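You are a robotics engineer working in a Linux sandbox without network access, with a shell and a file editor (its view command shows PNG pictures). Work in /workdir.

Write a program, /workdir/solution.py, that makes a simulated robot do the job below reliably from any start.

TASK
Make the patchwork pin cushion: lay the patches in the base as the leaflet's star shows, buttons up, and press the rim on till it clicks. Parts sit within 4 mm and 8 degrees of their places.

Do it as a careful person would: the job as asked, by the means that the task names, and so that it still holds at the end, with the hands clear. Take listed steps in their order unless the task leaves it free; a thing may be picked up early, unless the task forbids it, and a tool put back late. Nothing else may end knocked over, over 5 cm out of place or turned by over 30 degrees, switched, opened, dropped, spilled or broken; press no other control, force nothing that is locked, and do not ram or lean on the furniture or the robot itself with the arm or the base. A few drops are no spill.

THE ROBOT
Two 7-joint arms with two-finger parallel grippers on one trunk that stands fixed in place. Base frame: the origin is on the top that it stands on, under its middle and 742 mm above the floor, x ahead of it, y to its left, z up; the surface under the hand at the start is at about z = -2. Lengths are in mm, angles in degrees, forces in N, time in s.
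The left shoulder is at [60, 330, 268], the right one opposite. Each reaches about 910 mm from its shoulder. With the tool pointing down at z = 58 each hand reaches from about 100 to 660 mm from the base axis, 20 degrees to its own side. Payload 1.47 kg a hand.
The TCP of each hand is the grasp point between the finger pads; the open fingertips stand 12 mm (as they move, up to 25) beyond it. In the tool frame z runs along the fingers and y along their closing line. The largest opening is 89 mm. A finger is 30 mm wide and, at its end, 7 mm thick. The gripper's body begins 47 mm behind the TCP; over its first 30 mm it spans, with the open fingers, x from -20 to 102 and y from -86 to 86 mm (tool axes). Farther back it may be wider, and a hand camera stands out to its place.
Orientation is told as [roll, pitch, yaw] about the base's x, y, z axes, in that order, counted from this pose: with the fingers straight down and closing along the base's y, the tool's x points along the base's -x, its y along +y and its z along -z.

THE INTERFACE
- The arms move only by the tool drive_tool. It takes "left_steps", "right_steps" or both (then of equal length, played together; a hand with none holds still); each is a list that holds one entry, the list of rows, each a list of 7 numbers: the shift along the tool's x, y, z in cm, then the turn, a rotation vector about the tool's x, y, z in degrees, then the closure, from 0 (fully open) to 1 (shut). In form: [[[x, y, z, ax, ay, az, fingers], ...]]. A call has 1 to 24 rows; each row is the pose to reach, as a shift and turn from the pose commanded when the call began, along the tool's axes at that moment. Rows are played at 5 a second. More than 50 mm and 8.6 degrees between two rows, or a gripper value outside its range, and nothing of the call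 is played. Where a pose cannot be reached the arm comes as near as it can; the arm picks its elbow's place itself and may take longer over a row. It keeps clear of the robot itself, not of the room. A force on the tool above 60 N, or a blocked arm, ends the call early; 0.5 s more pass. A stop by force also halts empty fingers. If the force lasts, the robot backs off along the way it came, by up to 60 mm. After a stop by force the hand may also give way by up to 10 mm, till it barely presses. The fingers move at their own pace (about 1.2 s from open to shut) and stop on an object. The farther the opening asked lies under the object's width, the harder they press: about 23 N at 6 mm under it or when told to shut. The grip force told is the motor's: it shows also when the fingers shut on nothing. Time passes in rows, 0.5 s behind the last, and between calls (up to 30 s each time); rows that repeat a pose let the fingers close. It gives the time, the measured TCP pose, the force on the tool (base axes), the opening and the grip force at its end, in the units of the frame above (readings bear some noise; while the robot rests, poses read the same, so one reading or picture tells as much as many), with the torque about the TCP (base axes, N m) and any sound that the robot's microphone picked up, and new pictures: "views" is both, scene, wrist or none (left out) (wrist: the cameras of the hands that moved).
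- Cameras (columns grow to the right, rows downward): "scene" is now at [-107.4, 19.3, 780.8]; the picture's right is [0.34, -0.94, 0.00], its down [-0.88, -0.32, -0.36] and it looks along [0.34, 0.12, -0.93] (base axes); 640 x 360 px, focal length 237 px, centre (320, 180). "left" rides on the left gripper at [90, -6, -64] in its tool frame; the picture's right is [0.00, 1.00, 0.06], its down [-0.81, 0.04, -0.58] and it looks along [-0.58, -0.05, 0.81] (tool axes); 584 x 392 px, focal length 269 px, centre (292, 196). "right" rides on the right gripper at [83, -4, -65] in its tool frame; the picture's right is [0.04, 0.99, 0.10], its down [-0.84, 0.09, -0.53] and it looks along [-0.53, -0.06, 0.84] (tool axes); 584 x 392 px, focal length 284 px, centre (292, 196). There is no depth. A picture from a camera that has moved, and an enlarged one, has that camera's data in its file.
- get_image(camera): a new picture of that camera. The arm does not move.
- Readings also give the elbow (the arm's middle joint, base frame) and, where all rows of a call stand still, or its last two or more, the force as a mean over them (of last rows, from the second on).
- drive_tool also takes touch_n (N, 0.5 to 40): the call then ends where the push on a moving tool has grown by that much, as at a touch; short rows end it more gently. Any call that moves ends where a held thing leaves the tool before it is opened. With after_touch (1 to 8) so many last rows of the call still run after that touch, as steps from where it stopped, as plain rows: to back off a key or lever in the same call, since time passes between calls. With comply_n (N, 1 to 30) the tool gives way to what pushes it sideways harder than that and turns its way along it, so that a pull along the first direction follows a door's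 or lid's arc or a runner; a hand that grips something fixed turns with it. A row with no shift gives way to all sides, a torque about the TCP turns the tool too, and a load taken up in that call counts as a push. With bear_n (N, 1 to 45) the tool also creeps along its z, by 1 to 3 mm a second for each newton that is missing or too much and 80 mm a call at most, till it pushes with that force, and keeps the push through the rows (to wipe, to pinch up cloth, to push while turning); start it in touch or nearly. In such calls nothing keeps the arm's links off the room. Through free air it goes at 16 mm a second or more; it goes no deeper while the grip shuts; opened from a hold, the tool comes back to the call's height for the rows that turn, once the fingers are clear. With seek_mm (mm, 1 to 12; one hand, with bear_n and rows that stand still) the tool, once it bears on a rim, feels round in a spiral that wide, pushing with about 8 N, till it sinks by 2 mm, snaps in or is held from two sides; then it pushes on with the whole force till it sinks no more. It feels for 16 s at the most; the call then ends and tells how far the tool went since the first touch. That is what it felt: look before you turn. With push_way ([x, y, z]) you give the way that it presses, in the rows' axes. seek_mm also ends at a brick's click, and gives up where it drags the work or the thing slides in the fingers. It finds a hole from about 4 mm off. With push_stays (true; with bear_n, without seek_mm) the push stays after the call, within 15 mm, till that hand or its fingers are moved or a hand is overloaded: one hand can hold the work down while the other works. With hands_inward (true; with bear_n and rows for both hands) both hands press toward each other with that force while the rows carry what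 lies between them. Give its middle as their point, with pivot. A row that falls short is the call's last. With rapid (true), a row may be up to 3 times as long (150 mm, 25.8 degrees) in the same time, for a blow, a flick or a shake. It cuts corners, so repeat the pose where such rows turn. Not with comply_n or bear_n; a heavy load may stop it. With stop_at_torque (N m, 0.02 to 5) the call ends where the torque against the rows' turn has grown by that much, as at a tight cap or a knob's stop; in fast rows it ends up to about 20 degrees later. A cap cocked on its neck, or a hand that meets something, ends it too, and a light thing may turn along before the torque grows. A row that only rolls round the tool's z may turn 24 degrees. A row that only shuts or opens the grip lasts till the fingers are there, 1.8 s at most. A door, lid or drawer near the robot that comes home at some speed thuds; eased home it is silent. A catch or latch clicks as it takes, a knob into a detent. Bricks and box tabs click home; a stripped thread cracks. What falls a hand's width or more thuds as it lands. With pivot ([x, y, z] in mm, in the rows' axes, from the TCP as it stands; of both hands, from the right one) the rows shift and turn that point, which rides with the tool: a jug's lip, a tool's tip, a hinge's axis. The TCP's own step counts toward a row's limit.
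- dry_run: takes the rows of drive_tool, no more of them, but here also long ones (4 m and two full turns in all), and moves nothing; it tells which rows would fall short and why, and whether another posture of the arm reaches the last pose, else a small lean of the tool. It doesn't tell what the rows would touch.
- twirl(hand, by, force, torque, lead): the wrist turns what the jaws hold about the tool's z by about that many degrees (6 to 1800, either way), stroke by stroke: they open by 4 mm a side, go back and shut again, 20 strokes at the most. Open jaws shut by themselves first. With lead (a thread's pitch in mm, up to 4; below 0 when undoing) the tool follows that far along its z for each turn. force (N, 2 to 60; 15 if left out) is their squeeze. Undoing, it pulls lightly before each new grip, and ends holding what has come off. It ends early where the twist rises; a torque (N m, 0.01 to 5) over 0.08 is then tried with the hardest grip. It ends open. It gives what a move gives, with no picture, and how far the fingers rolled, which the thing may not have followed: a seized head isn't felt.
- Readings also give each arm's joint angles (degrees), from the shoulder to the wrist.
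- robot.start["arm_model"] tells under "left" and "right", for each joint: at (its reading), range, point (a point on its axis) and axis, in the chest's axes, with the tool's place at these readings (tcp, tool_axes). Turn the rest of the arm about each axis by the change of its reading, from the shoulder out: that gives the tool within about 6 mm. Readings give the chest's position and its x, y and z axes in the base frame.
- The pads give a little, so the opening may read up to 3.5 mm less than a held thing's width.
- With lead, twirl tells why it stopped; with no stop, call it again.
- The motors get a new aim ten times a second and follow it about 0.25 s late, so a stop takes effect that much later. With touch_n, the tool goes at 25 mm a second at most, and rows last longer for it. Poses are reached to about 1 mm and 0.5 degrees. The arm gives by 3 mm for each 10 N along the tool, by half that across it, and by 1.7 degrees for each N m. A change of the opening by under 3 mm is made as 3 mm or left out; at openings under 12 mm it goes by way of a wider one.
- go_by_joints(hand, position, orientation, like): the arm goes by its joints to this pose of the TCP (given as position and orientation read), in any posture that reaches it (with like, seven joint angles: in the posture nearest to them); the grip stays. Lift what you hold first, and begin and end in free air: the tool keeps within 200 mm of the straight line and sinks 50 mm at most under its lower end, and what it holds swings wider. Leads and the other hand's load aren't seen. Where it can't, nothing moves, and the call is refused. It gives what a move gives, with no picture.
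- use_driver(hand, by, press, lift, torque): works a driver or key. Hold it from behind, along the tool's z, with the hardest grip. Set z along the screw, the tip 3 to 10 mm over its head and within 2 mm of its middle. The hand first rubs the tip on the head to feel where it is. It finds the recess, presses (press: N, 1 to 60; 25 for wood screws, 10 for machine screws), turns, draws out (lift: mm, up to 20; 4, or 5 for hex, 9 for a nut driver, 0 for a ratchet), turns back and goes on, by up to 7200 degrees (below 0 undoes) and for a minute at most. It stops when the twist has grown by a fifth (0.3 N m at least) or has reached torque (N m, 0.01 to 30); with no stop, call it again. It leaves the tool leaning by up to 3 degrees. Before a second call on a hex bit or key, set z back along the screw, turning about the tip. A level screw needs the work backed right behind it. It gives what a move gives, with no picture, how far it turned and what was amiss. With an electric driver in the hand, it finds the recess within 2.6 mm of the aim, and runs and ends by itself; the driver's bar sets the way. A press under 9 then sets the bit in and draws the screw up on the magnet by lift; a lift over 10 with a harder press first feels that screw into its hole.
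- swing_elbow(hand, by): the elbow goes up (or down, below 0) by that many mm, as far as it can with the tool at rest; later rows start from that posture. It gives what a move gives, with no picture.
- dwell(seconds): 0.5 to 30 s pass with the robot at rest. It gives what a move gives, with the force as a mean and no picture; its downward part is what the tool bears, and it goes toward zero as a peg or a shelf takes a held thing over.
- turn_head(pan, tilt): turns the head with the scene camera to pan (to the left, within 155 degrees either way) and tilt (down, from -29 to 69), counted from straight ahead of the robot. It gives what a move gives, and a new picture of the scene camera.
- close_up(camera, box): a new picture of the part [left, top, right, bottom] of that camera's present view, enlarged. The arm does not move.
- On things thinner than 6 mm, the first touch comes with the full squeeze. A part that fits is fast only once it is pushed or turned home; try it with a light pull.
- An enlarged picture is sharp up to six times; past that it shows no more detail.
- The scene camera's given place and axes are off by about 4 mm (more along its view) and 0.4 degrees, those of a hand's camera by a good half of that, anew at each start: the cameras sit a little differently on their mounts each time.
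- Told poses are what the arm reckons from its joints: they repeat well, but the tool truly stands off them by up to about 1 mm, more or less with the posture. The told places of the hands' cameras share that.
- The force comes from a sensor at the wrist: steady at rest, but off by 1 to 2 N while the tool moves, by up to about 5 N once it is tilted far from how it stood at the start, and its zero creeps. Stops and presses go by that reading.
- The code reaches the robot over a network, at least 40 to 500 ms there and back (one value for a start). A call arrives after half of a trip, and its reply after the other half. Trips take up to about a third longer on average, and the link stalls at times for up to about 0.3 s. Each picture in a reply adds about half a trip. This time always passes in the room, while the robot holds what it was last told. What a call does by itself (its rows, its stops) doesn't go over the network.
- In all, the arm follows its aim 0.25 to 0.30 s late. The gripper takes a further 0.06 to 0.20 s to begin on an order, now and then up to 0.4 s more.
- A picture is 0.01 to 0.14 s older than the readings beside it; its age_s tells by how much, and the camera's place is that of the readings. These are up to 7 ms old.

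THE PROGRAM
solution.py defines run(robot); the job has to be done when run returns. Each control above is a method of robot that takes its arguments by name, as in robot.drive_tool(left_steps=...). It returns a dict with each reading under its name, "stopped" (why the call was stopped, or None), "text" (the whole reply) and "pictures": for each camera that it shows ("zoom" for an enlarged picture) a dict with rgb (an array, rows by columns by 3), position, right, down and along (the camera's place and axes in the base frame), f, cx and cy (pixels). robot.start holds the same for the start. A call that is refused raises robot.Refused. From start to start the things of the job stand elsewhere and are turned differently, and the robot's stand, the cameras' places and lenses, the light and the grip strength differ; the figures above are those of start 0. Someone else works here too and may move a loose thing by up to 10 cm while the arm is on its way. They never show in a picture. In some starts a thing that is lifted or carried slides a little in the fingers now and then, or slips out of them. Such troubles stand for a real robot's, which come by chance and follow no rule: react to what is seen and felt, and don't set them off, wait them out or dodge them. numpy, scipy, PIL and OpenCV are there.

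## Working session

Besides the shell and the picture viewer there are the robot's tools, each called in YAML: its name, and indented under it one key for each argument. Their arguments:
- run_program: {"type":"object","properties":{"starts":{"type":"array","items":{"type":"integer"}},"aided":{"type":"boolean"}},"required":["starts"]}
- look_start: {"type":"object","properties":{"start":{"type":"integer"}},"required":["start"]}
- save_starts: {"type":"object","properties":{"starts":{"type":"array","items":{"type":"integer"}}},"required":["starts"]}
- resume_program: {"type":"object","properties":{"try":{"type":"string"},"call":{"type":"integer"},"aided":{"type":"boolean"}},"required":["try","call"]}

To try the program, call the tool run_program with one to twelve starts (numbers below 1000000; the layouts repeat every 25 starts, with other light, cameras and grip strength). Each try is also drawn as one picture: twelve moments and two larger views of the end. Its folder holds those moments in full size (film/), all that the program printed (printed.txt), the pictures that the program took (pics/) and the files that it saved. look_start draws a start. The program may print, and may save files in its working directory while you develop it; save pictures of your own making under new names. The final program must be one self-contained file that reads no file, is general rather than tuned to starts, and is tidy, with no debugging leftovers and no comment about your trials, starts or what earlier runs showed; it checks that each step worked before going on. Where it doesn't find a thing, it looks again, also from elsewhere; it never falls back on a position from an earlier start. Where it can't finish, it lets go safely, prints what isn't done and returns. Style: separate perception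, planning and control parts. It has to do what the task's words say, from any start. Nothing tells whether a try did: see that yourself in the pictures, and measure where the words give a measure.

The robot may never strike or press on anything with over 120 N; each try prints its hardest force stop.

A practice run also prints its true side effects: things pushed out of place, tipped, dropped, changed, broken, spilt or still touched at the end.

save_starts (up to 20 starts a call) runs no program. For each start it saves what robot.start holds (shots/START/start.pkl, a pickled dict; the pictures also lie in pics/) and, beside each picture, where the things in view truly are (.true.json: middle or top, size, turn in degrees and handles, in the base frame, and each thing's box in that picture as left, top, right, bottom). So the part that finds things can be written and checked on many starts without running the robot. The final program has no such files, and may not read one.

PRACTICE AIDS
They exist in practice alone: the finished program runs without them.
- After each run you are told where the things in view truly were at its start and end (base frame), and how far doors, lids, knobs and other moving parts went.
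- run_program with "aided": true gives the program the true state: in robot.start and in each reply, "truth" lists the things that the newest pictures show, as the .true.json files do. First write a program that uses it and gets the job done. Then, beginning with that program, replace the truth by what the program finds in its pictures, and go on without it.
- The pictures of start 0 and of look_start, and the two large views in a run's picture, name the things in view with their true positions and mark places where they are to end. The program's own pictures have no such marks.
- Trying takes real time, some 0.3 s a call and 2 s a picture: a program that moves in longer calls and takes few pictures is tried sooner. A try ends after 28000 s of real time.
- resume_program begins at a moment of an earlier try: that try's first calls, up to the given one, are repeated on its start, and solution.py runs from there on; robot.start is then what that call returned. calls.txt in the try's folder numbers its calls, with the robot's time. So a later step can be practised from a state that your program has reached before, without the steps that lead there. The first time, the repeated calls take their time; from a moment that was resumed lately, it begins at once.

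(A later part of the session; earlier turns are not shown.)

View /workdir/dev/m.png

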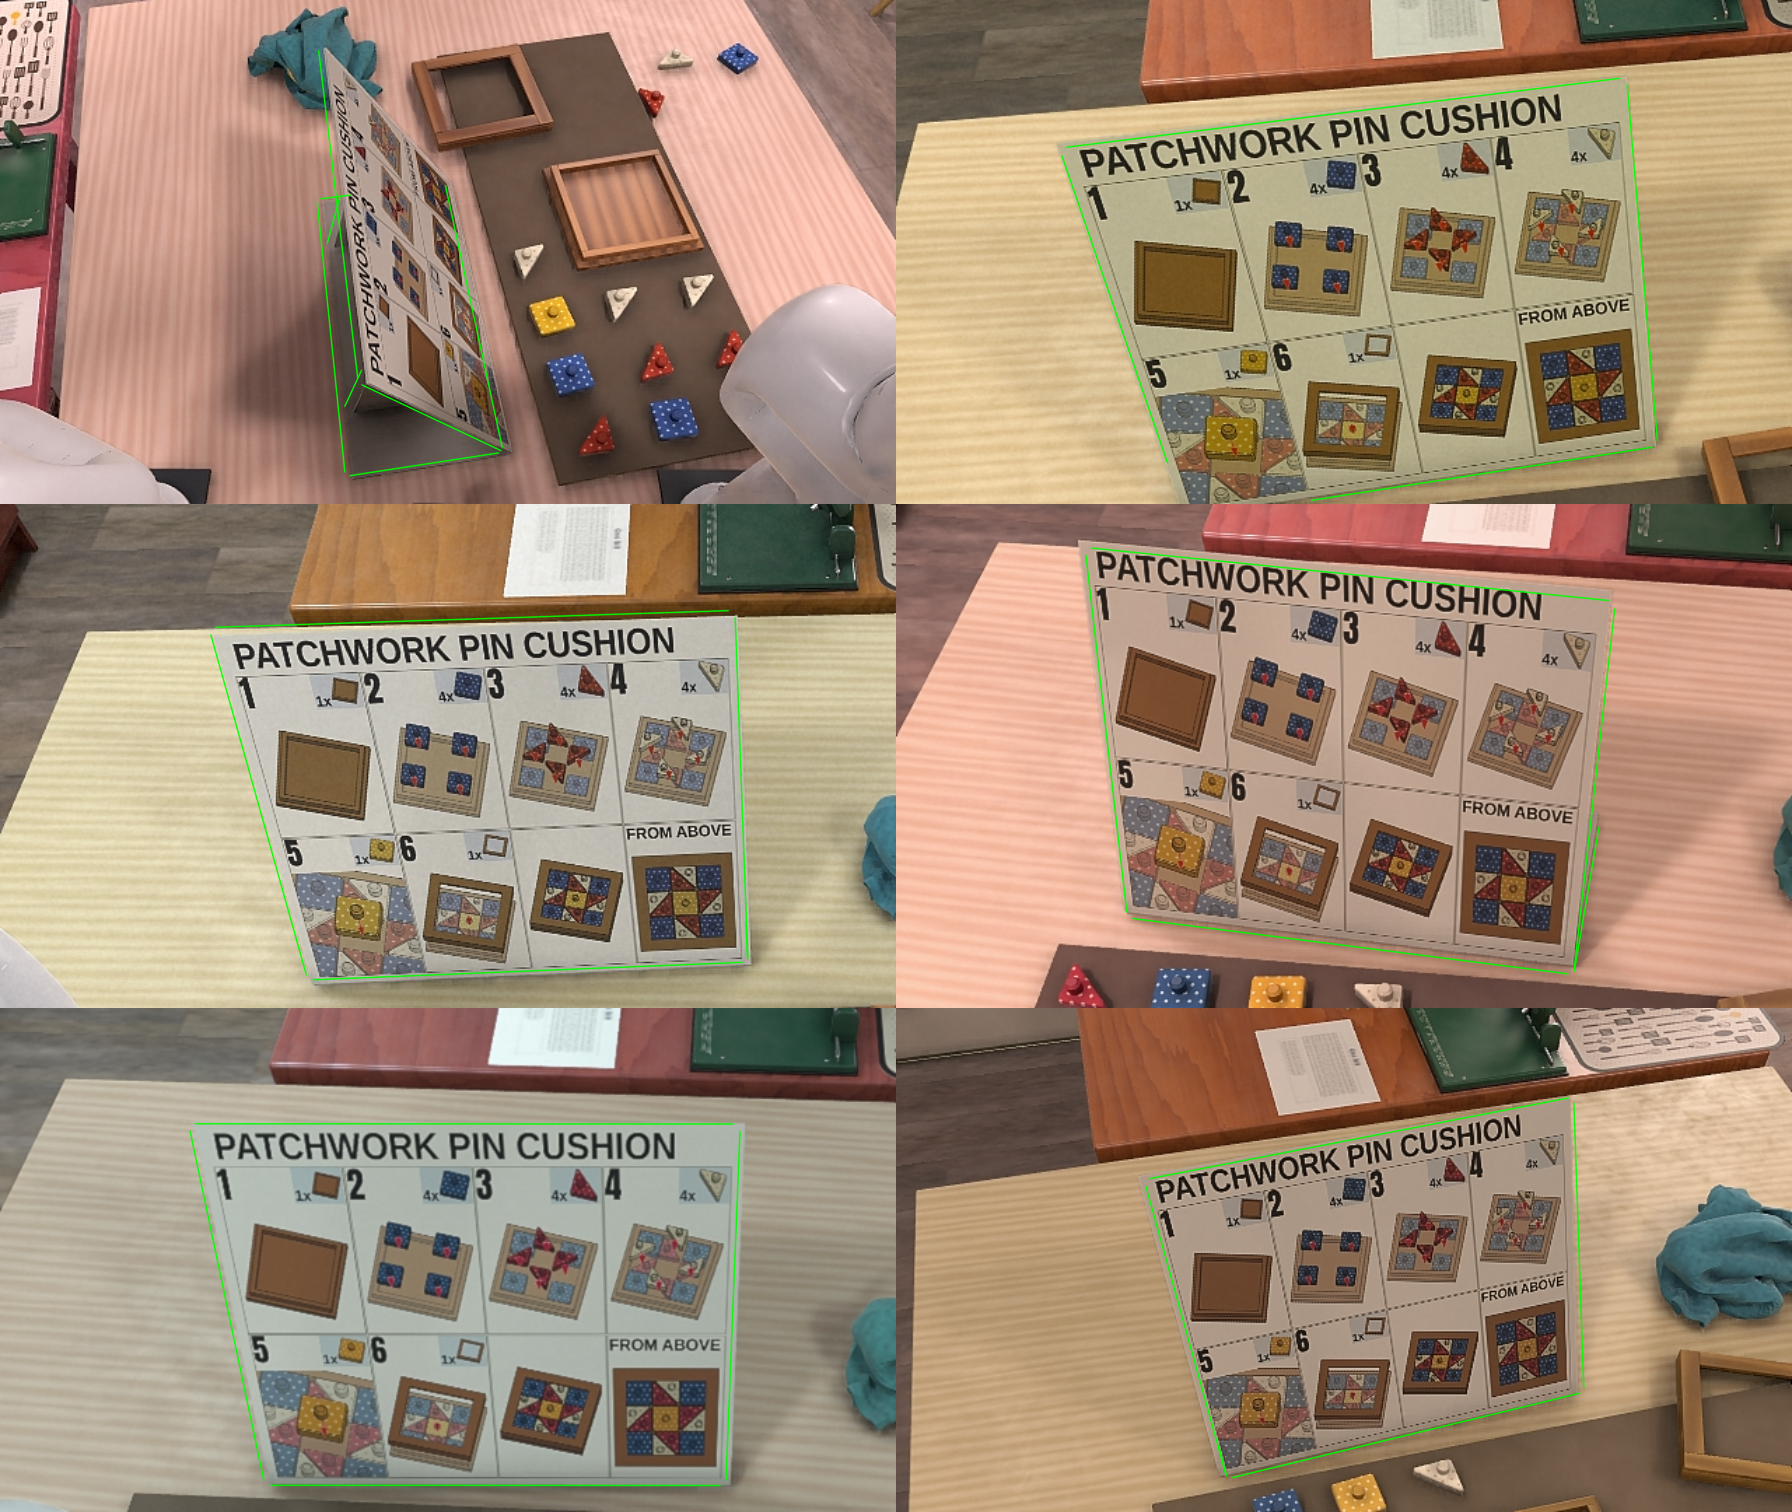

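```bash
cd /workdir && ls . src dev && wc -l src/* && cat dev/build.sh && cat src/00_head.py src/10_geom.py src/12_solid.py src/15_parts.py src/17_robot.py
```

```text
.:
dev
pics
runs
shots
solution.py
src
start0

dev:
build.sh
calf.py
calp.py
carry.py
ds.py
ed.py
ev.py
ex1.py
ex2.py
ex3.py
ex4.py
ex5.py
ex6.py
ex7.py
ex8.py
exh.py
gj.py
head.py
held.py
kin0.py
lay.png
lay.py
lay.txt
lay2.py
leaf.py
logger.py
m.png
m2.png
meas.py
mont.py
ov.py
ov2.py
ov3.py
pic.py
scenes0.png
scenes18.png
scenes9.png
sol.py
summ.py
t1.py
t2.py
t3.py
t4.py
t5.py
t6.py
t7.py
t8.py
tail.py
tl.py
tr.py
trace.py
truth.py
u.py

src:
00_head.py
10_geom.py
12_solid.py
15_parts.py
17_robot.py
20_view.py
22_fit.py
24_find.py
30_scene.py
40_kin.py
42_room.py
44_plan.py
50_arm.py
60_job.py
70_run.py
   14 src/00_head.py
  118 src/10_geom.py
   90 src/12_solid.py
  163 src/15_parts.py
   42 src/17_robot.py
   57 src/20_view.py
  121 src/22_fit.py
  161 src/24_find.py
  133 src/30_scene.py
   93 src/40_kin.py
  155 src/42_room.py
  164 src/44_plan.py
  158 src/50_arm.py
  320 src/60_job.py
  152 src/70_run.py
 1941 total
#!/bin/bash
# build.sh dev : traced build ; build.sh final : clean build
cd /workdir; cat src/[0-9]*.py dev/trace.py > dev/sol.py
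if [ "$1" = dev ]; then shift; cat dev/sol.py dev/logger.py "$@" dev/tail.py > solution.py; fi
if [ "$1" = final ]; then cat src/[0-9]*.py | grep -v '^ *TRACE(' > solution.py; fi
"""Makes the patchwork pin cushion: lays thirteen patches as a star and presses the rim on.

Lengths are in mm, angles in degrees, places in the robot's base frame.
"""
import itertools
from dataclasses import dataclass, field, replace

import cv2
import numpy as np
from scipy import ndimage
from scipy.spatial import ConvexHull
from scipy.spatial.distance import cdist
from scipy.spatial.transform import Rotation


# ---------------------------------------------------------------------------------------------
# Geometry
# ---------------------------------------------------------------------------------------------

HANDS = ("left", "right")
UP = np.array([0.0, 0.0, 1.0])
TOOL_DOWN = np.diag([-1.0, 1.0, -1.0])


def turn(axis, degrees):
    """Rotation matrices about a base axis (0, 1 or 2) for one angle or an array of angles."""
    a = np.radians(degrees)
    i, j = (axis + 1) % 3, (axis + 2) % 3
    m = np.zeros(np.shape(a) + (3, 3))
    m[..., axis, axis] = 1.0
    m[..., i, i] = m[..., j, j] = np.cos(a)
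    m[..., j, i], m[..., i, j] = np.sin(a), -np.sin(a)
    return m


def from_rotvec(degrees):
    return Rotation.from_rotvec(degrees, degrees=True).as_matrix()


def to_rotvec(matrix):
    return Rotation.from_matrix(matrix).as_rotvec(degrees=True)


def wrap(degrees, period=360.0):
    return (degrees + period / 2) % period - period / 2


def heading(vector):
    return float(np.degrees(np.arctan2(vector[1], vector[0])))


def direction(degrees):
    return turn(2, degrees)[..., 0]


def length(vectors):
    return np.linalg.norm(vectors, axis=-1)


def unit(vectors):
    return vectors / np.maximum(length(vectors), 1e-9)[..., None]


def apart(a, b):
    """Level distance between two places."""
    return length(np.asarray(a)[..., :2] - np.asarray(b)[..., :2])


def at_height(places, z):
    """The given places (two or three coordinates each) at the height z."""
    flat = np.asarray(places, float)[..., :2]
    return np.concatenate([flat, np.broadcast_to(z, flat.shape[:-1])[..., None]], axis=-1)


@dataclass(frozen=True, eq=False)
class Pose:
    """A place p and axes R (as columns)."""
    p: np.ndarray
    R: np.ndarray

    @staticmethod
    def flat(place, yaw):
        return Pose(np.array(place, float), turn(2, yaw))

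    @staticmethod
    def tool(place, yaw, pitch=0.0):
        """A tool pose with a level closing line; a positive pitch raises the camera's side."""
        return Pose(np.array(place, float), turn(2, yaw) @ turn(1, pitch) @ TOOL_DOWN)

    def __matmul__(self, other):
        return Pose(self.p + self.R @ other.p, self.R @ other.R)

    def inverse(self):
        return Pose(-self.R.T @ self.p, self.R.T)

    def out(self, points):
        """Points of this frame in the frame around it."""
        return np.asarray(points, float) @ self.R.T + self.p

    def into(self, points):
        return (np.asarray(points, float) - self.p) @ self.R

    def moved(self, shift):
        return Pose(self.p + shift, self.R)

    def raised(self, by):
        return self.moved(by * UP)

    def backed(self, by):
        """Drawn back along its own z."""
        return self.moved(-by * self.R[:, 2])

    def spun(self, degrees):
        """Turned about its own z."""
        return Pose(self.p, self.R @ turn(2, degrees))

    def towards(self, other, share):
        swing = to_rotvec(self.R.T @ other.R)
        return Pose(self.p + share * (other.p - self.p), self.R @ from_rotvec(share * swing))

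    def gap(self, other):
        """Distance and angle to another pose."""
        return float(length(other.p - self.p)), float(length(to_rotvec(self.R.T @ other.R)))

    @property
    def yaw(self):
        return wrap(heading(self.R[:, 1]) - 90.0)

    @property
    def tilt(self):
        return float(np.degrees(np.arccos(np.clip(self.R[2, 2], -1, 1))))



@dataclass(frozen=True, eq=False)
class Solid:
    """A convex body: the points x with normals @ x <= reach."""
    normals: np.ndarray
    reach: np.ndarray

    @staticmethod
    def around(points):
        planes = np.unique(ConvexHull(points).equations.round(5), axis=0)
        return Solid(planes[:, :3], -planes[:, 3])

    @staticmethod
    def box(xs, ys, zs):
        return Solid(np.vstack([np.eye(3), -np.eye(3)]),
                     np.array([max(xs), max(ys), max(zs), -min(xs), -min(ys), -min(zs)], float))

    def placed(self, pose):
        normals = self.normals @ pose.R.T
        return Solid(normals, self.reach + normals @ pose.p)

    def grown(self, by):
        return Solid(self.normals, self.reach + by)

    def holds(self, points):
        return (points @ self.normals.T <= self.reach).all(axis=-1)

    def hides(self, points, eye):
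        """Which points have this body between them and the eye."""
        slack = self.reach - eye @ self.normals.T
        rate = (points - eye) @ self.normals.T
        rate = np.where(np.abs(rate) < 1e-9, 1e-9, rate)
        share = slack / rate
        enters = np.where(rate < 0, share, 0.0).max(axis=-1)
        leaves = np.where(rate > 0, share, 1.0).min(axis=-1)
        return enters < leaves


@dataclass(frozen=True, eq=False)
class Balls:
    """A body made of spheres."""
    middles: np.ndarray
    radii: np.ndarray

    def hides(self, points, eye):
        rays, offsets = points - eye, self.middles - eye
        along = unit(rays) @ offsets.T
        nearest = np.clip(along, 0.0, length(rays)[..., None])
        return (length(offsets) ** 2 + nearest * (nearest - 2 * along) < self.radii ** 2).any(-1)

    def distance(self, points):
        gaps = cdist(points.reshape(-1, 3), self.middles) - self.radii
        return gaps.min(axis=1).reshape(points.shape[:-1])


@dataclass(frozen=True, eq=False)
class Block:
    """A box given by the pose of its middle and its half sizes."""
    pose: Pose
    half: tuple

    def distance(self, points):
        return length(np.maximum(np.abs(self.pose.into(points)) - self.half, 0.0))

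    def hides(self, points, eye):
        return Solid.box(*((-h, h) for h in self.half)).placed(self.pose).hides(points, eye)


def hidden(points, eye, bodies):
    covered = np.zeros(np.shape(points - eye)[:-1], bool)
    for body in bodies:
        covered |= body.hides(points, eye)
    return covered


def cut_line(a, b, pitch, trim=0.0):
    """A line as an array (n, 2, 3) of short pieces, leaving out `trim` at both ends."""
    a, b = np.asarray(a, float), np.asarray(b, float)
    inset = trim * unit(b - a)
    count = max(1, round((length(b - a) - 2 * trim) / pitch))
    stops = np.linspace(a + inset, b - inset, count + 1)
    return np.stack([stops[:-1], stops[1:]], axis=1)


def cut_loop(corners, z, pitch, trim=0.0):
    """The sides of a level polygon as short pieces; sides too short to trim are left out."""
    corners = at_height(corners, z)
    sides = zip(corners, np.roll(corners, -1, axis=0))
    return np.concatenate([cut_line(a, b, pitch, trim) for a, b in sides if length(b - a) > 4 * trim])


# ---------------------------------------------------------------------------------------------
# The kit
# ---------------------------------------------------------------------------------------------

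BOARD = 8.0         # thickness of the project board
PATCH_TOP = 14.0    # heights over a part's own underside
BUTTON_TOP = 26.0
BASE_FLOOR = 10.0
WALL_TOP = 22.0
RIM_TOP = 20.0
RIM_SEAT = 10.0     # the seated rim's underside over the base's
BUTTON_WIDTH = 14.0
BAR_WIDTH = 21.5    # of the rim's four bars
BAR_MIDDLE = 80.0


@dataclass(frozen=True, eq=False)
class Shape:
    """The look of a part in its own frame, whose origin is on its underside."""
    edges: np.ndarray        # short pieces (n, 2, 3) of its edges
    bulk: tuple              # the solids that it is made of
    period: float = 360.0    # the turn after which it looks the same
    plan: np.ndarray = None  # longer pieces of its level top outline
    face: np.ndarray = None  # points that show its colour

    def outline(self, eye):
        return self.edges[~hidden(self.edges.mean(axis=1), eye, self.bulk)]

    def only(self, chosen):
        return replace(self, edges=self.edges[chosen])

    def alike(self, pose, model):
        """Of the poses that look the same as `pose`, the one turned most like the model."""
        spin = wrap(model.yaw - pose.yaw)
        return pose.spun(spin - wrap(spin, self.period))

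    @property
    def radius(self):
        return float(length(self.edges[..., :2]).max())

    @property
    def core(self):
        """A radius that lies wholly inside the outline."""
        return 0.5 * self.radius * (0.75 if self.period > 90.0 else 1.3)


def square(half):
    return half * np.array([[1.0, 1.0], [-1.0, 1.0], [-1.0, -1.0], [1.0, -1.0]])


def circle(radius, count=12):
    return radius * direction(np.arange(count) * 360.0 / count)[:, :2]


def frame_bars(inner, outer, heights):
    bar = Solid.box((inner, outer), (-outer, outer), heights).grown(-0.3)
    return tuple(bar.placed(Pose.flat(np.zeros(3), yaw)) for yaw in (0, 90, 180, 270))


def patch_shape(corners, period):
    """A padded prism with its button over the origin."""
    button = circle(BUTTON_WIDTH / 2 * 1.02)
    edges = [cut_loop(corners, 12.0, 6.5, 1.5), cut_loop(corners, 2.4, 6.5, 1.5),
             cut_loop(button, 23.4, 9.0), cut_loop(circle(4.7, 8), BUTTON_TOP, 9.0)]
    body = Solid.around(np.concatenate([at_height(0.99 * corners, z) for z in (0.0, 11.9)]))
    knob = Solid.around(np.concatenate([at_height(button, z) for z in (12.0, 23.2)]))
    face = cut_loop(0.8 * corners, PATCH_TOP, 3.0)[:, 0]
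    return Shape(np.concatenate(edges), (body, knob), period, cut_loop(corners, 12.0, 18.0, 2.0), face)


def base_shape():
    loops = ((90.5, 9.3), (82.5, 21.8), (73.0, 21.8), (73.0, BASE_FLOOR))
    edges = np.concatenate([cut_loop(square(half), z, 20.0, 4.0) for half, z in loops])
    plan = np.concatenate([cut_loop(square(half), 18.0, 28.0, 4.0) for half in (90.0, 73.0)])
    return Shape(edges, frame_bars(73.0, 82.5, (0.0, 21.8)), 90.0, plan,
                 cut_loop(square(78.0), WALL_TOP, 10.0)[:, 0])


def rim_shape():
    loops = ((90.5, 19.7), (69.3, 19.7))
    edges = np.concatenate([cut_loop(square(half), z, 16.0, 3.0) for half, z in loops])
    plan = np.concatenate([cut_loop(square(half), 18.0, 28.0, 4.0) for half, _ in loops])
    bulk = frame_bars(69.3, 90.5, (12.0, 19.7)) + frame_bars(83.0, 90.5, (0.0, 19.7))
    return Shape(edges, bulk, 90.0, plan, cut_loop(square(BAR_MIDDLE), RIM_TOP, 10.0)[:, 0])


def leaflet_shape():
    """A sheet that faces -y and leans on two ribs over a foot plate."""
    sheet = np.array([[-210, -95, 4], [210, -95, 4], [210, 57, 264], [-210, 57, 264]], float)
    lines = list(zip(sheet, np.roll(sheet, -1, axis=0))) + [((-210, 96, 2), (210, 96, 2))]
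    for side in (-1, 1):
        lines += [((210 * side, -95, 2), (210 * side, 96, 2)),
                  ((124 * side, 89, 3), (124 * side, 27, 210))]
    edges = np.concatenate([cut_line(a, b, 50.0, 5.0) for a, b in lines])
    slab = Solid.around(np.concatenate([sheet + 2 * UP, sheet - 2 * UP])).grown(-0.5)
    return Shape(edges, (slab,))


SQUARE = patch_shape(np.concatenate([[[23.6, -21.1], [23.6, 21.1]] @ turn(2, yaw)[:2, :2].T
                                     for yaw in (0, 90, 180, 270)]), 90.0)
# A triangle's x points from its button to its long side.
TRIANGLE = patch_shape(np.array([[13.5, -27.5], [13.5, 27.5], [10.7, 30.3], [-18.0, 1.6],
                                 [-18.0, -1.6], [10.7, -30.3]]), 360.0)
SHAPES = {"blue": SQUARE, "yellow": SQUARE, "red": TRIANGLE, "cream": TRIANGLE,
          "base": base_shape(), "rim": rim_shape(), "leaflet": leaflet_shape()}


# Laid among others, a patch shows only its top.
LAID = {kind: shape.only(shape.edges[:, 0, 2] > 10.0) for kind, shape in SHAPES.items()}


@dataclass(frozen=True, eq=False)
class Place:
    """A part's place in the base's frame.

    The part is let down where it has most room and then slid out of the way of the next ones.
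    """
    home: Pose
    entry: np.ndarray  # shifts from home
    snug: np.ndarray


def places(count, home, yaw=0.0, entry=(0.0, 0.0), snug=(0.0, 0.0), z=BASE_FLOOR):
    """A place and its copies round the base's middle."""
    quarters = [Pose.flat(np.zeros(3), 90.0 * i) for i in range(count)]
    return [Place(quarter @ Pose.flat((*home, z), yaw), *quarter.out(at_height([entry, snug], 0.0)))
            for quarter in quarters]


# The leaflet's star, in the leaflet's order.
STAR = {"blue": places(4, (48.0, 48.0), 0.0, (-3.0, -3.0), (1.0, 1.0)),
        "red": places(4, (-9.9, 38.1), 45.0, (1.6, 1.9), (-0.9, -4.4)),
        "cream": places(4, (9.9, 57.9), 225.0, (-1.0, -1.4), (1.2, 1.0)),
        "yellow": places(1, (0.0, 0.0))}
PLACES = {**STAR, "rim": places(1, (0.0, 0.0), z=RIM_SEAT + 1.0)}
KIT = {"base": 1, **{kind: len(its_places) for kind, its_places in PLACES.items()}}
MIDDLE_GAP = 25.4  # how far from the middle the red triangles must lie to let the last patch in


def name(kind):
    return f"a {kind} patch" if kind in STAR else f"the {kind}"


@dataclass(eq=False)
class Part:
    """A part as last seen; it has a place once it lies in the cushion."""
    kind: str
    pose: Pose
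    score: float = 1.0
    place: Place = None

    @property
    def shape(self):
        return SHAPES[self.kind]

    @property
    def name(self):
        return name(self.kind)

    def bulk(self):
        return [solid.placed(self.pose).grown(1.0) for solid in self.shape.bulk]


# ---------------------------------------------------------------------------------------------
# The robot's own measures
# ---------------------------------------------------------------------------------------------

WIDEST = 88.7
FINGER_TIP = 25.2  # how far the nearly shut fingers stand beyond the TCP
OPEN_TIP = 12.0
FINGER_HALF = 15.0
FINGER_THICKNESS = 7.0
HAND_CAMERA = np.array([86.0, -5.0, -65.0])
CLEAR_SIGHT = np.array([-0.38, 0.0, 0.925])  # a hand camera's line of sight past the fingers
POST = (Balls(np.array([[0.0, 0.0, 10.0]]), np.array([54.0])),
        Block(Pose.flat((-20, 0, 90), 0), (102, 28, 22)),
        Block(Pose.flat((-100, 0, 130), 0), (40, 38, 35)),
        Block(Pose(np.array([-92.0, 0.0, 420.0]), turn(1, -12.7)), (22, 20, 350)))
HEAD = Block(Pose.flat((-140, 0, 780), 0), (80, 80, 70))


def finger_end(opening):
    """How far the fingers are seen to stand beyond the TCP; they swing on 55 mm links."""
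    return np.sqrt(55.0 ** 2 - ((opening - 17.0) / 2) ** 2) - 32.03


def finger_shape(opening):
    """The fingers' outline as their own camera sees it, in the tool's frame."""
    lines = (((16.0, 7.27, -1.0), (16.0, 7.27, -15.0), 5.0), ((16.0, 3.0, 0.0), (16.0, 6.5, 0.0), 1.8),
             ((11.0, 0.0, 0.5), (-11.0, 0.0, 0.5), 7.0), ((-13.8, 0.0, -3.5), (-13.8, 0.0, -27.5), 8.0),
             ((11.0, 12.06, -20.0), (11.0, 12.06, -34.0), 7.0))
    one = np.concatenate([cut_line(*line) for line in lines]) + [0.0, opening / 2, finger_end(opening)]
    return Shape(np.concatenate([one, one * [1, -1, 1]]), ())


def finger_bulk(tool, opening):
    """Solids round the fingers and their links."""
    profiles = (((-0.5, 1.0), (8.0, 1.0), (8.0, -45.0), (-0.5, -45.0)),
                ((0.0, -17.0), (13.0, -17.0), (17.0, -48.0), (0.0, -48.0)),
                ((0.0, -45.0), (17.0, -45.0), (55.0, -85.0), (0.0, -85.0)))
    return [Solid.around(tool.out([(x, side * (opening / 2 + y), finger_end(opening) + z)
                                   for x in (-15.5, 16.5) for y, z in profile]))
            for profile in profiles for side in (-1, 1)]
```

```bash
cd /workdir && cat src/20_view.py src/22_fit.py
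```

```text
# ---------------------------------------------------------------------------------------------
# Perception
# ---------------------------------------------------------------------------------------------

@dataclass(frozen=True, eq=False)
class View:
    """A picture, its camera, and the bodies known to stand in its way."""
    rgb: np.ndarray
    camera: Pose
    f: float
    centre: np.ndarray
    blockers: tuple = ()

    @staticmethod
    def of(picture):
        axes = np.column_stack([picture[name] for name in ("right", "down", "along")])
        return View(np.asarray(picture["rgb"], np.float32),
                    Pose(np.asarray(picture["position"], float), axes),
                    float(picture["f"]), np.array([picture["cx"], picture["cy"]], float))

    @property
    def size(self):
        return np.array(self.rgb.shape[1::-1], float)

    def behind(self, bodies):
        return replace(self, blockers=self.blockers + tuple(bodies))

    def project(self, points):
        local = self.camera.into(points)
        return self.centre + self.f * local[..., :2] / np.maximum(local[..., 2:], 1.0)

    def shows(self, points):
        pixels = self.project(points)
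        inside = ((pixels > 2.0) & (pixels < self.size - 2.0)).all(axis=-1)
        return inside & ~hidden(points, self.camera.p, self.blockers)

    def pixel_size(self, points):
        return np.maximum(self.camera.into(points)[..., 2], 1.0) / self.f

    def sample(self, pixels):
        grid = np.clip(pixels - 0.5, -1e4, 1e4).astype(np.float32).reshape(len(pixels), -1, 2)
        colours = cv2.remap(self.rgb, grid, None, cv2.INTER_LINEAR, borderMode=cv2.BORDER_REPLICATE)
        return colours.reshape(pixels.shape[:-1] + (3,))

    def colour(self, points):
        """The usual colour at those of the points that are in sight."""
        shown = points[self.shows(points)]
        return np.median(self.sample(self.project(shown)), axis=0) if len(shown) else np.zeros(3)

    def box(self, points):
        """The part of the picture that holds these points."""
        pixels = self.project(points).reshape(-1, 2)
        low = np.clip(np.floor(pixels.min(axis=0)), 0, self.size - 40)
        high = np.clip(np.ceil(pixels.max(axis=0)), low + 40, self.size)
        return [int(v) for v in (*low, *high)]


class EdgeScan:
    """How strong an edge the picture has at each distance beside some pieces of line."""

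    def __init__(self, view, pieces, reach):
        self.view, self.middles = view, pieces.mean(axis=1)
        self.scale = view.pixel_size(self.middles)
        ends = view.project(pieces)
        along = unit(ends[:, 1] - ends[:, 0])
        self.across = np.stack([along[:, 1], -along[:, 0]], axis=1)
        self.step = float(np.median(self.scale)) / 2
        self.half = int(reach / self.step) + 8
        offsets = np.arange(-self.half, self.half + 1) * self.step / self.scale[:, None]
        spots = np.linspace(ends[:, 0], ends[:, 1], 9, axis=1)
        pixels = spots[:, None] + offsets[:, :, None, None] * self.across[:, None, None]
        ranked = np.sort(view.sample(pixels), axis=2)  # the middle values pass over printed dots
        profile = ranked[:, :, 2:6].mean(axis=2)
        slope = length(ndimage.gaussian_filter1d(profile, 1.8, axis=1, order=1))
        level = ndimage.uniform_filter1d(length(profile), 25, axis=1) + 60.0
        self.slope = slope
        self.strength = slope / (slope + 0.014 * level)

    def shifts(self, motions):
        """How far each piece moves across itself for motions (pieces, k, 3) of its middle."""
        moved = self.view.project(self.middles[:, None] + 0.01 * motions)
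        pixels = (moved - self.view.project(self.middles)[:, None]) / 0.01
        return np.einsum("nki,ni->nk", pixels, self.across) * self.scale[:, None]

    def support(self, offsets, slack):
        """Edge strength within `slack` of the offsets (..., pieces)."""
        size = 2 * int(slack / self.step) + 1
        spread = ndimage.maximum_filter1d(self.strength, size, axis=1)
        spread = ndimage.uniform_filter1d(spread, size, axis=1)
        index = np.clip(np.rint(offsets / self.step).astype(int) + self.half, 0, 2 * self.half)
        return spread[np.arange(len(spread)), index]

    def peaks(self, offsets, slack):
        """Place and strength of the best edge near each offset."""
        s, rows = self.slope, np.arange(len(self.slope))
        places = (np.arange(1, 2 * self.half) - self.half) * self.step
        summit = (s[:, 1:-1] >= s[:, :-2]) & (s[:, 1:-1] > s[:, 2:])
        nearness = np.exp(-0.5 * ((places - offsets[:, None]) / slack) ** 2)
        k = np.argmax(summit * nearness * s[:, 1:-1], axis=1)
        before, top, after = s[rows, k], s[rows, k + 1], s[rows, k + 2]
        fine = np.clip(0.5 * (after - before) / np.maximum(2 * top - before - after, 1e-6), -1, 1)
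        return places[k] + fine * self.step, self.strength[rows, k + 1] * summit[rows, k]


@dataclass(frozen=True, eq=False)
class Fit:
    pose: Pose
    score: float  # mean edge strength along the visible outline, 0 to 1
    seen: float   # the share of the outline that was in sight


def best_motion(scan, shifts, ranges, finest):
    """Coarse-to-fine search for the small motion that puts the most pieces on edges."""
    lever = np.maximum(np.abs(shifts).max(axis=0), 1e-3)
    spans = ranges * lever
    step = max(finest, spans.max() / 6)
    while np.prod(2 * np.floor(spans / step + 0.4) + 1) > 6000:
        step *= 1.2
    counts = np.floor(spans / step + 0.4).astype(int)
    tries = np.array(list(itertools.product(*(range(-n, n + 1) for n in counts)))) * step / lever
    while True:
        merit = scan.support(tries @ shifts.T, 0.6 * step).mean(axis=1)
        merit -= 0.01 * ((tries / np.maximum(ranges, 1e-6)) ** 2).sum(axis=1)
        tries = tries[np.argsort(-merit)[:12]]
        if step <= finest:
            return tries[0]
        step /= 2
        around = itertools.product(*((-1, 0, 1) if span > 0.6 * step else (0,) for span in spans))
        tries = (tries[:, None] + np.array(list(around)) * step / lever).reshape(-1, 6)
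        tries = np.unique(np.clip(tries, -ranges, ranges).round(4), axis=0)


def fit_edges(view, shape, pose, ranges, axes=np.eye(3)):
    """Moves a shape from a pose till its edges lie on the picture's.

    The six ranges bound the shifts along `axes` and the turns about them.
    """
    ranges = np.array(ranges, float)
    firmness = np.diag(1 / np.maximum(ranges / 2, 1e-3) ** 2)
    total, fit = np.zeros(6), Fit(pose, 0.0, 0.0)
    for share in (1.0, 0.25, 0.0):
        pieces = fit.pose.out(shape.outline(fit.pose.into(view.camera.p)))
        clear = view.shows(pieces).all(axis=1)
        pieces = pieces[clear]
        if len(pieces) < 5:
            return Fit(fit.pose, 0.0, 0.0)
        arms = pieces.mean(axis=1) - fit.pose.p
        motions = np.concatenate([np.broadcast_to(axes.T, (len(arms), 3, 3)),
                                  np.radians(np.cross(axes.T, arms[:, None]))], axis=1)
        scan = EdgeScan(view, pieces, 2.0 + share * length(length(motions).max(axis=0) * ranges))
        shifts = scan.shifts(motions)
        noise = max(0.2, scan.step)
        motion = best_motion(scan, shifts, share * ranges, 2 * noise)
        for slack in (3 * noise, 2 * noise, 2 * noise, 1.5 * noise):
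            places, strength = scan.peaks(shifts @ motion, 3 * noise)
            weight = strength / (1 + ((places - shifts @ motion) / slack) ** 2) ** 2 / noise ** 2
            motion = np.linalg.solve(shifts.T @ (weight[:, None] * shifts) + firmness,
                                     shifts.T @ (weight * places) - firmness @ total)
        total += motion
        agreement = np.exp(-0.5 * ((places - shifts @ motion) / (2.5 * noise)) ** 2)
        moved = Pose(fit.pose.p + axes @ motion[:3], from_rotvec(axes @ motion[3:]) @ fit.pose.R)
        fit = Fit(moved, float(np.mean(strength * agreement)), float(clear.mean()))
    return fit


def fit_tilt(view, shape, plain, ranges, axes=np.eye(3)):
    """A freer fit in place of a plain one, where it is clearly better and clearly tilted."""
    free = fit_edges(view, shape, plain.pose, ranges, axes)
    TRACE('plainly', plain, free)
    return free if free.score > plain.score + 0.06 and free.pose.gap(plain.pose)[1] > 6.0 else plain


def fit_on_level(view, shape, pose, z):
    """The fit of a patch that was seen at a pose, given that it truly lies at the height z."""
    ray = pose.raised(PATCH_TOP).p - view.camera.p
    return fit_edges(view, shape, pose.moved(ray * (z - pose.p[2]) / ray[2]), (3, 3, 0, 0, 0, 4))
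```

```bash
cd /workdir && cat src/24_find.py src/30_scene.py
```

```text
EDGE_BINS = 24
LIKELY = 0.68  # the score from which a sighting counts
CERTAIN = 2.0  # the score of a part that a hand has measured
TABLE = ((-160.0, 1040.0), (-720.0, 720.0))  # where on the top parts are looked for


def level_grid(xs, ys, step, z):
    rows, columns = np.meshgrid(np.arange(*xs, step), np.arange(*ys, step), indexing="ij")
    return np.stack([rows, columns, np.full_like(rows, z)], axis=-1)


def edge_maps(image, run):
    """For each of EDGE_BINS directions, how well a straight edge `run` pixels long shows (0 to 1).

    Directions count from the array's first axis towards its second.
    """
    half = int(run / 2) + 3
    rows, columns = np.mgrid[-half:half + 1, -half:half + 1]
    level = cv2.blur(length(image), (2 * half + 1,) * 2) + 60.0
    maps = []
    for c, s, _ in direction(np.arange(EDGE_BINS) * 180.0 / EDGE_BINS):
        along, across = rows * c + columns * s, columns * c - rows * s
        kernel = across * np.exp(-0.6 * across ** 2) * np.clip(run / 2 + 0.5 - np.abs(along), 0, 1)
        maps.append(length(cv2.filter2D(image, -1, kernel / np.abs(kernel).sum())))
    maps = np.array(maps)
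    return maps / (maps + 0.015 * level + np.roll(maps, EDGE_BINS // 2, axis=0))


def edge_bin(vectors):
    angles = np.arctan2(vectors[..., 1], vectors[..., 0])
    return np.rint(angles / np.pi * EDGE_BINS).astype(int) % EDGE_BINS


class PlanView:
    """A view redrawn from above on the level z, with its straight edges."""

    STEP = 1.5

    def __init__(self, view, z, xs, ys):
        self.points = level_grid(xs, ys, self.STEP, z)
        coarse = view.shows(self.points[::3, ::3]).astype(np.uint8)
        self.shown = cv2.resize(coarse, self.points.shape[1::-1]) > 0
        shrink = self.STEP / np.median(view.pixel_size(self.points))
        smooth = replace(view, rgb=cv2.GaussianBlur(view.rgb, (0, 0), np.clip(0.35 * shrink, 0.3, 3)))
        self.rgb = smooth.sample(view.project(self.points))
        maps = np.where(self.shown, edge_maps(self.rgb, 20.0 / self.STEP), np.float32(0.4))
        self.edges = [cv2.blur(cv2.dilate(m, np.ones((3, 3))), (3, 3)) for m in maps]

    def sightings(self, shape, least, most):
        """The poses at which a shape's top outline is best matched."""
        pad = int(shape.radius / self.STEP) + 2
        edges = [np.log(np.pad(m, pad, constant_values=0.4) + 0.01) for m in self.edges]
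        rows, columns = self.shown.shape
        yaws = np.arange(0.0, shape.period, 7.5 if shape.radius < 50 else 2.5)
        merits = np.zeros((len(yaws), rows, columns), np.float32)
        for merit, yaw in zip(merits, yaws):
            pieces = shape.plan @ turn(2, yaw).T
            spots = np.rint(pieces.mean(axis=1) / self.STEP).astype(int) + pad
            for (i, j, _), k in zip(spots, edge_bin(pieces[:, 1] - pieces[:, 0])):
                merit += edges[k][i:i + rows, j:j + columns]
        best = np.exp(merits.max(axis=0) / len(shape.plan)) * self.shown
        peaks = np.argwhere((best > least) & (best == ndimage.maximum_filter(best, 9)))
        peaks = sorted(map(tuple, peaks), key=lambda peak: -best[peak])[:most]
        return [Fit(Pose.flat(self.points[i, j], yaws[merits[:, i, j].argmax()])
                    .raised(-shape.plan[0, 0, 2]), float(best[i, j]), 1.0) for i, j in peaks]


def has_colour(kind, rgb):
    red, green, blue = np.moveaxis(rgb, -1, 0)
    if kind == "blue":
        return (blue > 1.15 * red) & (blue > 1.1 * green)
    if kind == "red":
        return (green < 0.52 * red) & (blue < 0.65 * red)
    if kind == "yellow":
        return (green > 0.58 * red) & (green < 1.05 * red) & (blue < 0.56 * green)
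    if kind == "cream":
        return (green > 0.74 * red) & (green < 1.2 * red) & (blue > 0.62 * green) & (blue < 1.12 * red)
    return (green > 0.45 * red) & (green < 0.88 * red) & (blue < 0.68 * red) & (blue < green)


def colour_share(view, kind, pose):
    """The share of a part's visible face that has the colour of its kind."""
    face = pose.out(SHAPES[kind].face)
    face = face[view.shows(face)]
    return float(has_colour(kind, view.sample(view.project(face))).mean()) if len(face) else 0.0


def rate_patch(view, kind, sighting):
    """A patch of this kind at a sighting, scored by its outline, colour and contrast."""
    shape = SHAPES[kind]
    fit = fit_edges(view, shape, sighting.pose, (4, 4, 0, 0, 0, 6))
    inside = view.colour(fit.pose.out(shape.face))
    around = view.sample(view.project(fit.pose.out(shape.face * [2.2, 2.2, 0.5])))
    contrast = np.minimum(length(around - inside) / (0.15 * length(inside) + 1.0), 1.0).mean()
    score = (0.75 * sighting.score + 0.35 * fit.score) * np.sqrt(contrast * fit.seen)
    score *= min(1.0, colour_share(view, kind, fit.pose) / 0.7)
    if kind == "cream":
        score *= min(1.0, inside[2] / max(np.percentile(around[:, 2], 75), 1.0)) ** 2
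    return Part(kind, fit.pose, float(score))


def rate_frame(view, kind, sighting):
    """The base or the rim at a sighting; wood in the middle speaks for the base."""
    shape = SHAPES[kind]
    fit = fit_edges(view, shape, sighting.pose, (6, 6, 10, 0, 0, 2))
    wood = unit(view.colour(fit.pose.out(shape.face)))
    middle = unit(view.sample(view.project(fit.pose.out(0.5 * shape.face))))
    wooden = (length(middle - wood) < 0.09).mean()
    return Part(kind, fit.pose, float(fit.score * fit.seen + (0.2 if kind == "base" else -0.2) * wooden
                                      + 0.05))


def find_parts(view, kinds, z, area, least=LIKELY):
    """All likely parts of these kinds that lie at about the height z among the points `area`."""
    spans = [(area[:, axis].min() - 30.0, area[:, axis].max() + 30.0) for axis in (0, 1)]
    plan = PlanView(view, z + PATCH_TOP, *spans)
    parts = []
    for kind in kinds:
        rate, most = (rate_patch, 25) if kind in STAR else (rate_frame, 3)
        parts += [rate(view, kind, sighting) for sighting in plan.sightings(SHAPES[kind], 0.55, most)
                  if colour_share(view, kind, sighting.pose) > 0.4]
    return distinct([part for part in parts if part.score > least])


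def overlap(a, b):
    """Whether two sightings can only be one and the same thing."""
    if (a.kind in STAR) != (b.kind in STAR):
        return False
    return apart(a.pose.p, b.pose.p) < a.shape.core + b.shape.core


def distinct(parts):
    kept = []
    for part in sorted(parts, key=lambda part: -part.score):
        if not any(overlap(part, other) for other in kept):
            kept.append(part)
    return kept


def find_leaflet(view, z):
    """The leaflet's best fit in a view of the whole table."""
    shape = SHAPES["leaflet"]
    edges = np.array([cv2.blur(cv2.dilate(m, np.ones((3, 3))), (3, 3)) for m in edge_maps(view.rgb, 15)])
    places = level_grid((100.0, 900.0), (-500.0, 500.0), 10.0, z).reshape(-1, 1, 3)
    pieces, limit = shape.edges[::2], view.size - 1
    tries = []
    for yaw in np.arange(0.0, 360.0, 3.0):
        axes = turn(2, yaw)
        ends = view.project(places[:, :, None] + pieces @ axes.T)
        runs = ends[:, :, 1] - ends[:, :, 0]
        spots = np.clip(ends[:, :, 0] + runs / 2, 0, limit).astype(int)
        found = edges[edge_bin(runs[..., ::-1]), spots[..., 1], spots[..., 0]]
        weights = np.minimum(length(runs), 12.0)
        weights *= ~hidden(pieces.mean(axis=1), (view.camera.p - places) @ axes, shape.bulk)
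        merits = (weights * np.log(found + 0.05)).sum(axis=1) / weights.sum(axis=1)
        tries += [(merits[i], Pose(places[i, 0], axes)) for i in np.argsort(-merits)[:3]]
    tries.sort(key=lambda entry: -entry[0])
    return max((fit_edges(view, shape, pose, (12, 12, 6, 0, 0, 3)) for _, pose in tries[:40]),
               key=lambda fit: fit.score * fit.seen)


WORK_RADIUS = 640.0  # all work lies this near the base
ASKEW, UNSETTLED = "lies off its place", "is not seen to lie flat"


class Scene:
    """What is known of the table, and where parts that are not known are likeliest to be."""

    def __init__(self):
        self.table = -3.0  # the top's height, good to a centimetre till a hand has measured it
        self.leaflet = None
        self.base = None   # the base's pose as a hand last measured it
        self.refuted = []  # sightings that a close look did not bear out
        self.vacated = []  # the parts as they lay before they were taken
        self.parts = []
        self.spots = level_grid(*TABLE, 30.0, 15.0)
        self.chances = np.ones(self.spots.shape[:2])

    def all(self, kind):
        return [part for part in self.parts if part.kind == kind]

    def first(self, kind):
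        return next(iter(self.all(kind)), None)

    def loose(self, kind):
        return [part for part in self.all(kind) if part.place is None]

    def laid(self):
        return [part for part in self.parts if part.place is not None]

    def missing(self):
        return [kind for kind, count in KIT.items() if len(self.all(kind)) < count]

    def free_places(self, kind):
        return [place for place in PLACES[kind] if all(part.place is not place for part in self.parts)]

    def fixtures(self):
        leaflet = [] if self.leaflet is None else Part("leaflet", self.leaflet).bulk()
        return [*POST, *(solid.grown(6.0) for solid in leaflet)]

    def legible(self, view):
        """Which of the spots a view shows well enough to find a patch there."""
        steep = apart(self.spots, view.camera.p) < 1.8 * (view.camera.p[2] - self.table)
        return view.shows(self.spots) & steep

    def take_in(self, view):
        """Adds the missing parts that a view shows; the surest sightings of each kind are kept."""
        legible = self.legible(view)
        if not legible.any():
            return
        found = find_parts(view, KIT, self.table + BOARD / 2, self.spots[legible])
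        for part in found:
            part.score -= 0.08 * sum(overlap(part, other) for other in self.refuted)
        found = [part for part in found if part.score > LIKELY]
        self.chances[ndimage.binary_erosion(legible, np.ones((3, 3)))] *= 0.03
        kept, base = [], self.first("base")
        for part in distinct(self.parts + found):
            near = base is None or apart(part.pose.p, base.pose.p) < WORK_RADIUS
            if near and sum(other.kind == part.kind for other in kept) < KIT[part.kind]:
                kept.append(part)
        self.parts = kept

    def take(self, part):
        """Notes that the spot where a part lay flat on the board or the table is bare now."""
        if part.pose.tilt < 4.0 and part.pose.p[2] < self.base.p[2] + 4.0:
            self.vacated = [former for former in self.vacated if not overlap(former, part)]
            self.vacated.append(Part(part.kind, part.pose))

    def lose(self, part):
        """Forgets a part; it is likely near its last place."""
        self.parts.remove(part)
        self.chances += 3.0 * np.exp(-0.5 * (apart(self.spots, part.pose.p) / 90.0) ** 2)

    def next_spot(self):
        """Where to look next for missing parts: the chances are best near the known ones."""
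        nearest = np.min([apart(self.spots, part.pose.p) for part in self.parts], axis=0)
        odds = ndimage.gaussian_filter(self.chances * np.exp(-nearest / 120.0), 1.5, mode="constant")
        spot = self.spots[np.unravel_index(odds.argmax(), odds.shape)]
        self.chances[apart(self.spots, spot) < 70.0] *= 0.2
        return spot

    def move_base(self, pose):
        """Takes a new measure of the base, and with it of all that lies in it."""
        base = self.first("base")
        pose = base.shape.alike(pose, self.base or pose)
        for part in self.laid():
            part.pose = pose @ self.base.inverse() @ part.pose
        base.pose, base.score = pose, CERTAIN
        self.base, self.table = pose, pose.p[2] - BOARD

    def levels(self, place):
        """The heights at which a patch may lie flat near a place."""
        if np.abs(self.base.into(place)[:2]).max() < 75.0:
            return [self.base.p[2] + BASE_FLOOR]
        return [self.table, self.table + BOARD]

    def measure_loose(self, view, part, area):
        """The best fit of a loose part near the pose at which it is thought to be."""
        if part.kind not in STAR:
            plain = fit_edges(view, part.shape, part.pose, (14, 14, 9, 0, 0, 4))
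            return fit_edges(view, part.shape, plain.pose, (2, 2, 4, 4, 4, 1))
        found = [seen for seen in find_parts(view, [part.kind], part.pose.p[2], area, 0.4)
                 if apart(seen.pose.p, part.pose.p) < 40.0
                 and not any(overlap(seen, other) for other in self.laid() if other.kind == part.kind)]
        fits = [fit_on_level(view, part.shape, seen.pose, z)
                for seen in found[:2] for z in self.levels(seen.pose.p)]
        plain = max(fits, key=lambda fit: fit.score, default=Fit(part.pose, 0.0, 0.0))
        TRACE('levels', *fits)
        return fit_tilt(view, part.shape, plain, (4, 4, 6, 14, 14, 3)) if fits else plain

    def fault(self, view, part, shift):
        """Measures a laid part that is to lie `shift` from its home; tells what is amiss, if any."""
        goal = self.base @ part.place.home.moved(shift)
        view = view.behind(other.bulk()[1] for other in self.laid() if other is not part)
        level = Pose.flat(at_height(part.pose.p, goal.p[2]), part.pose.yaw)
        plain = fit_edges(view, LAID[part.kind], level, (5, 5, 0, 0, 0, 8))
        fit = fit_tilt(view, LAID[part.kind], plain, (3, 3, 7, 15, 15, 3))
        TRACE('laid', part.kind, plain, fit, self.base.into(plain.pose.p) - part.place.home.p, level.inverse() @ plain.pose, colour_share(view, part.kind, plain.pose))
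        part.pose = fit.pose
        if fit.score < 0.3 or colour_share(view, part.kind, fit.pose) < 0.4 or fit.pose.p[2] > goal.p[2] + 2.5:
            return UNSETTLED
        distance, angle = part.shape.alike(plain.pose, goal).gap(goal)
        return ASKEW if distance > 3.3 or angle > 6.0 else None

    def resting_poses(self, part):
        """Poses on bare spots, where a part can be put down for a new grip."""
        others = [other for other in self.parts if other.place is None and other is not part]
        if part.kind not in STAR:
            return [former.pose for former in self.vacated if former.kind == part.kind][-1:]
        spots = [former.pose.p for former in self.vacated if former.kind in STAR
                 and all(apart(former.pose.p, other.pose.p) > other.shape.radius + 38.0 for other in others)]
        return [Pose.flat(spot, yaw) for spot in spots for yaw in np.arange(0.0, 360.0, 45.0)]
```

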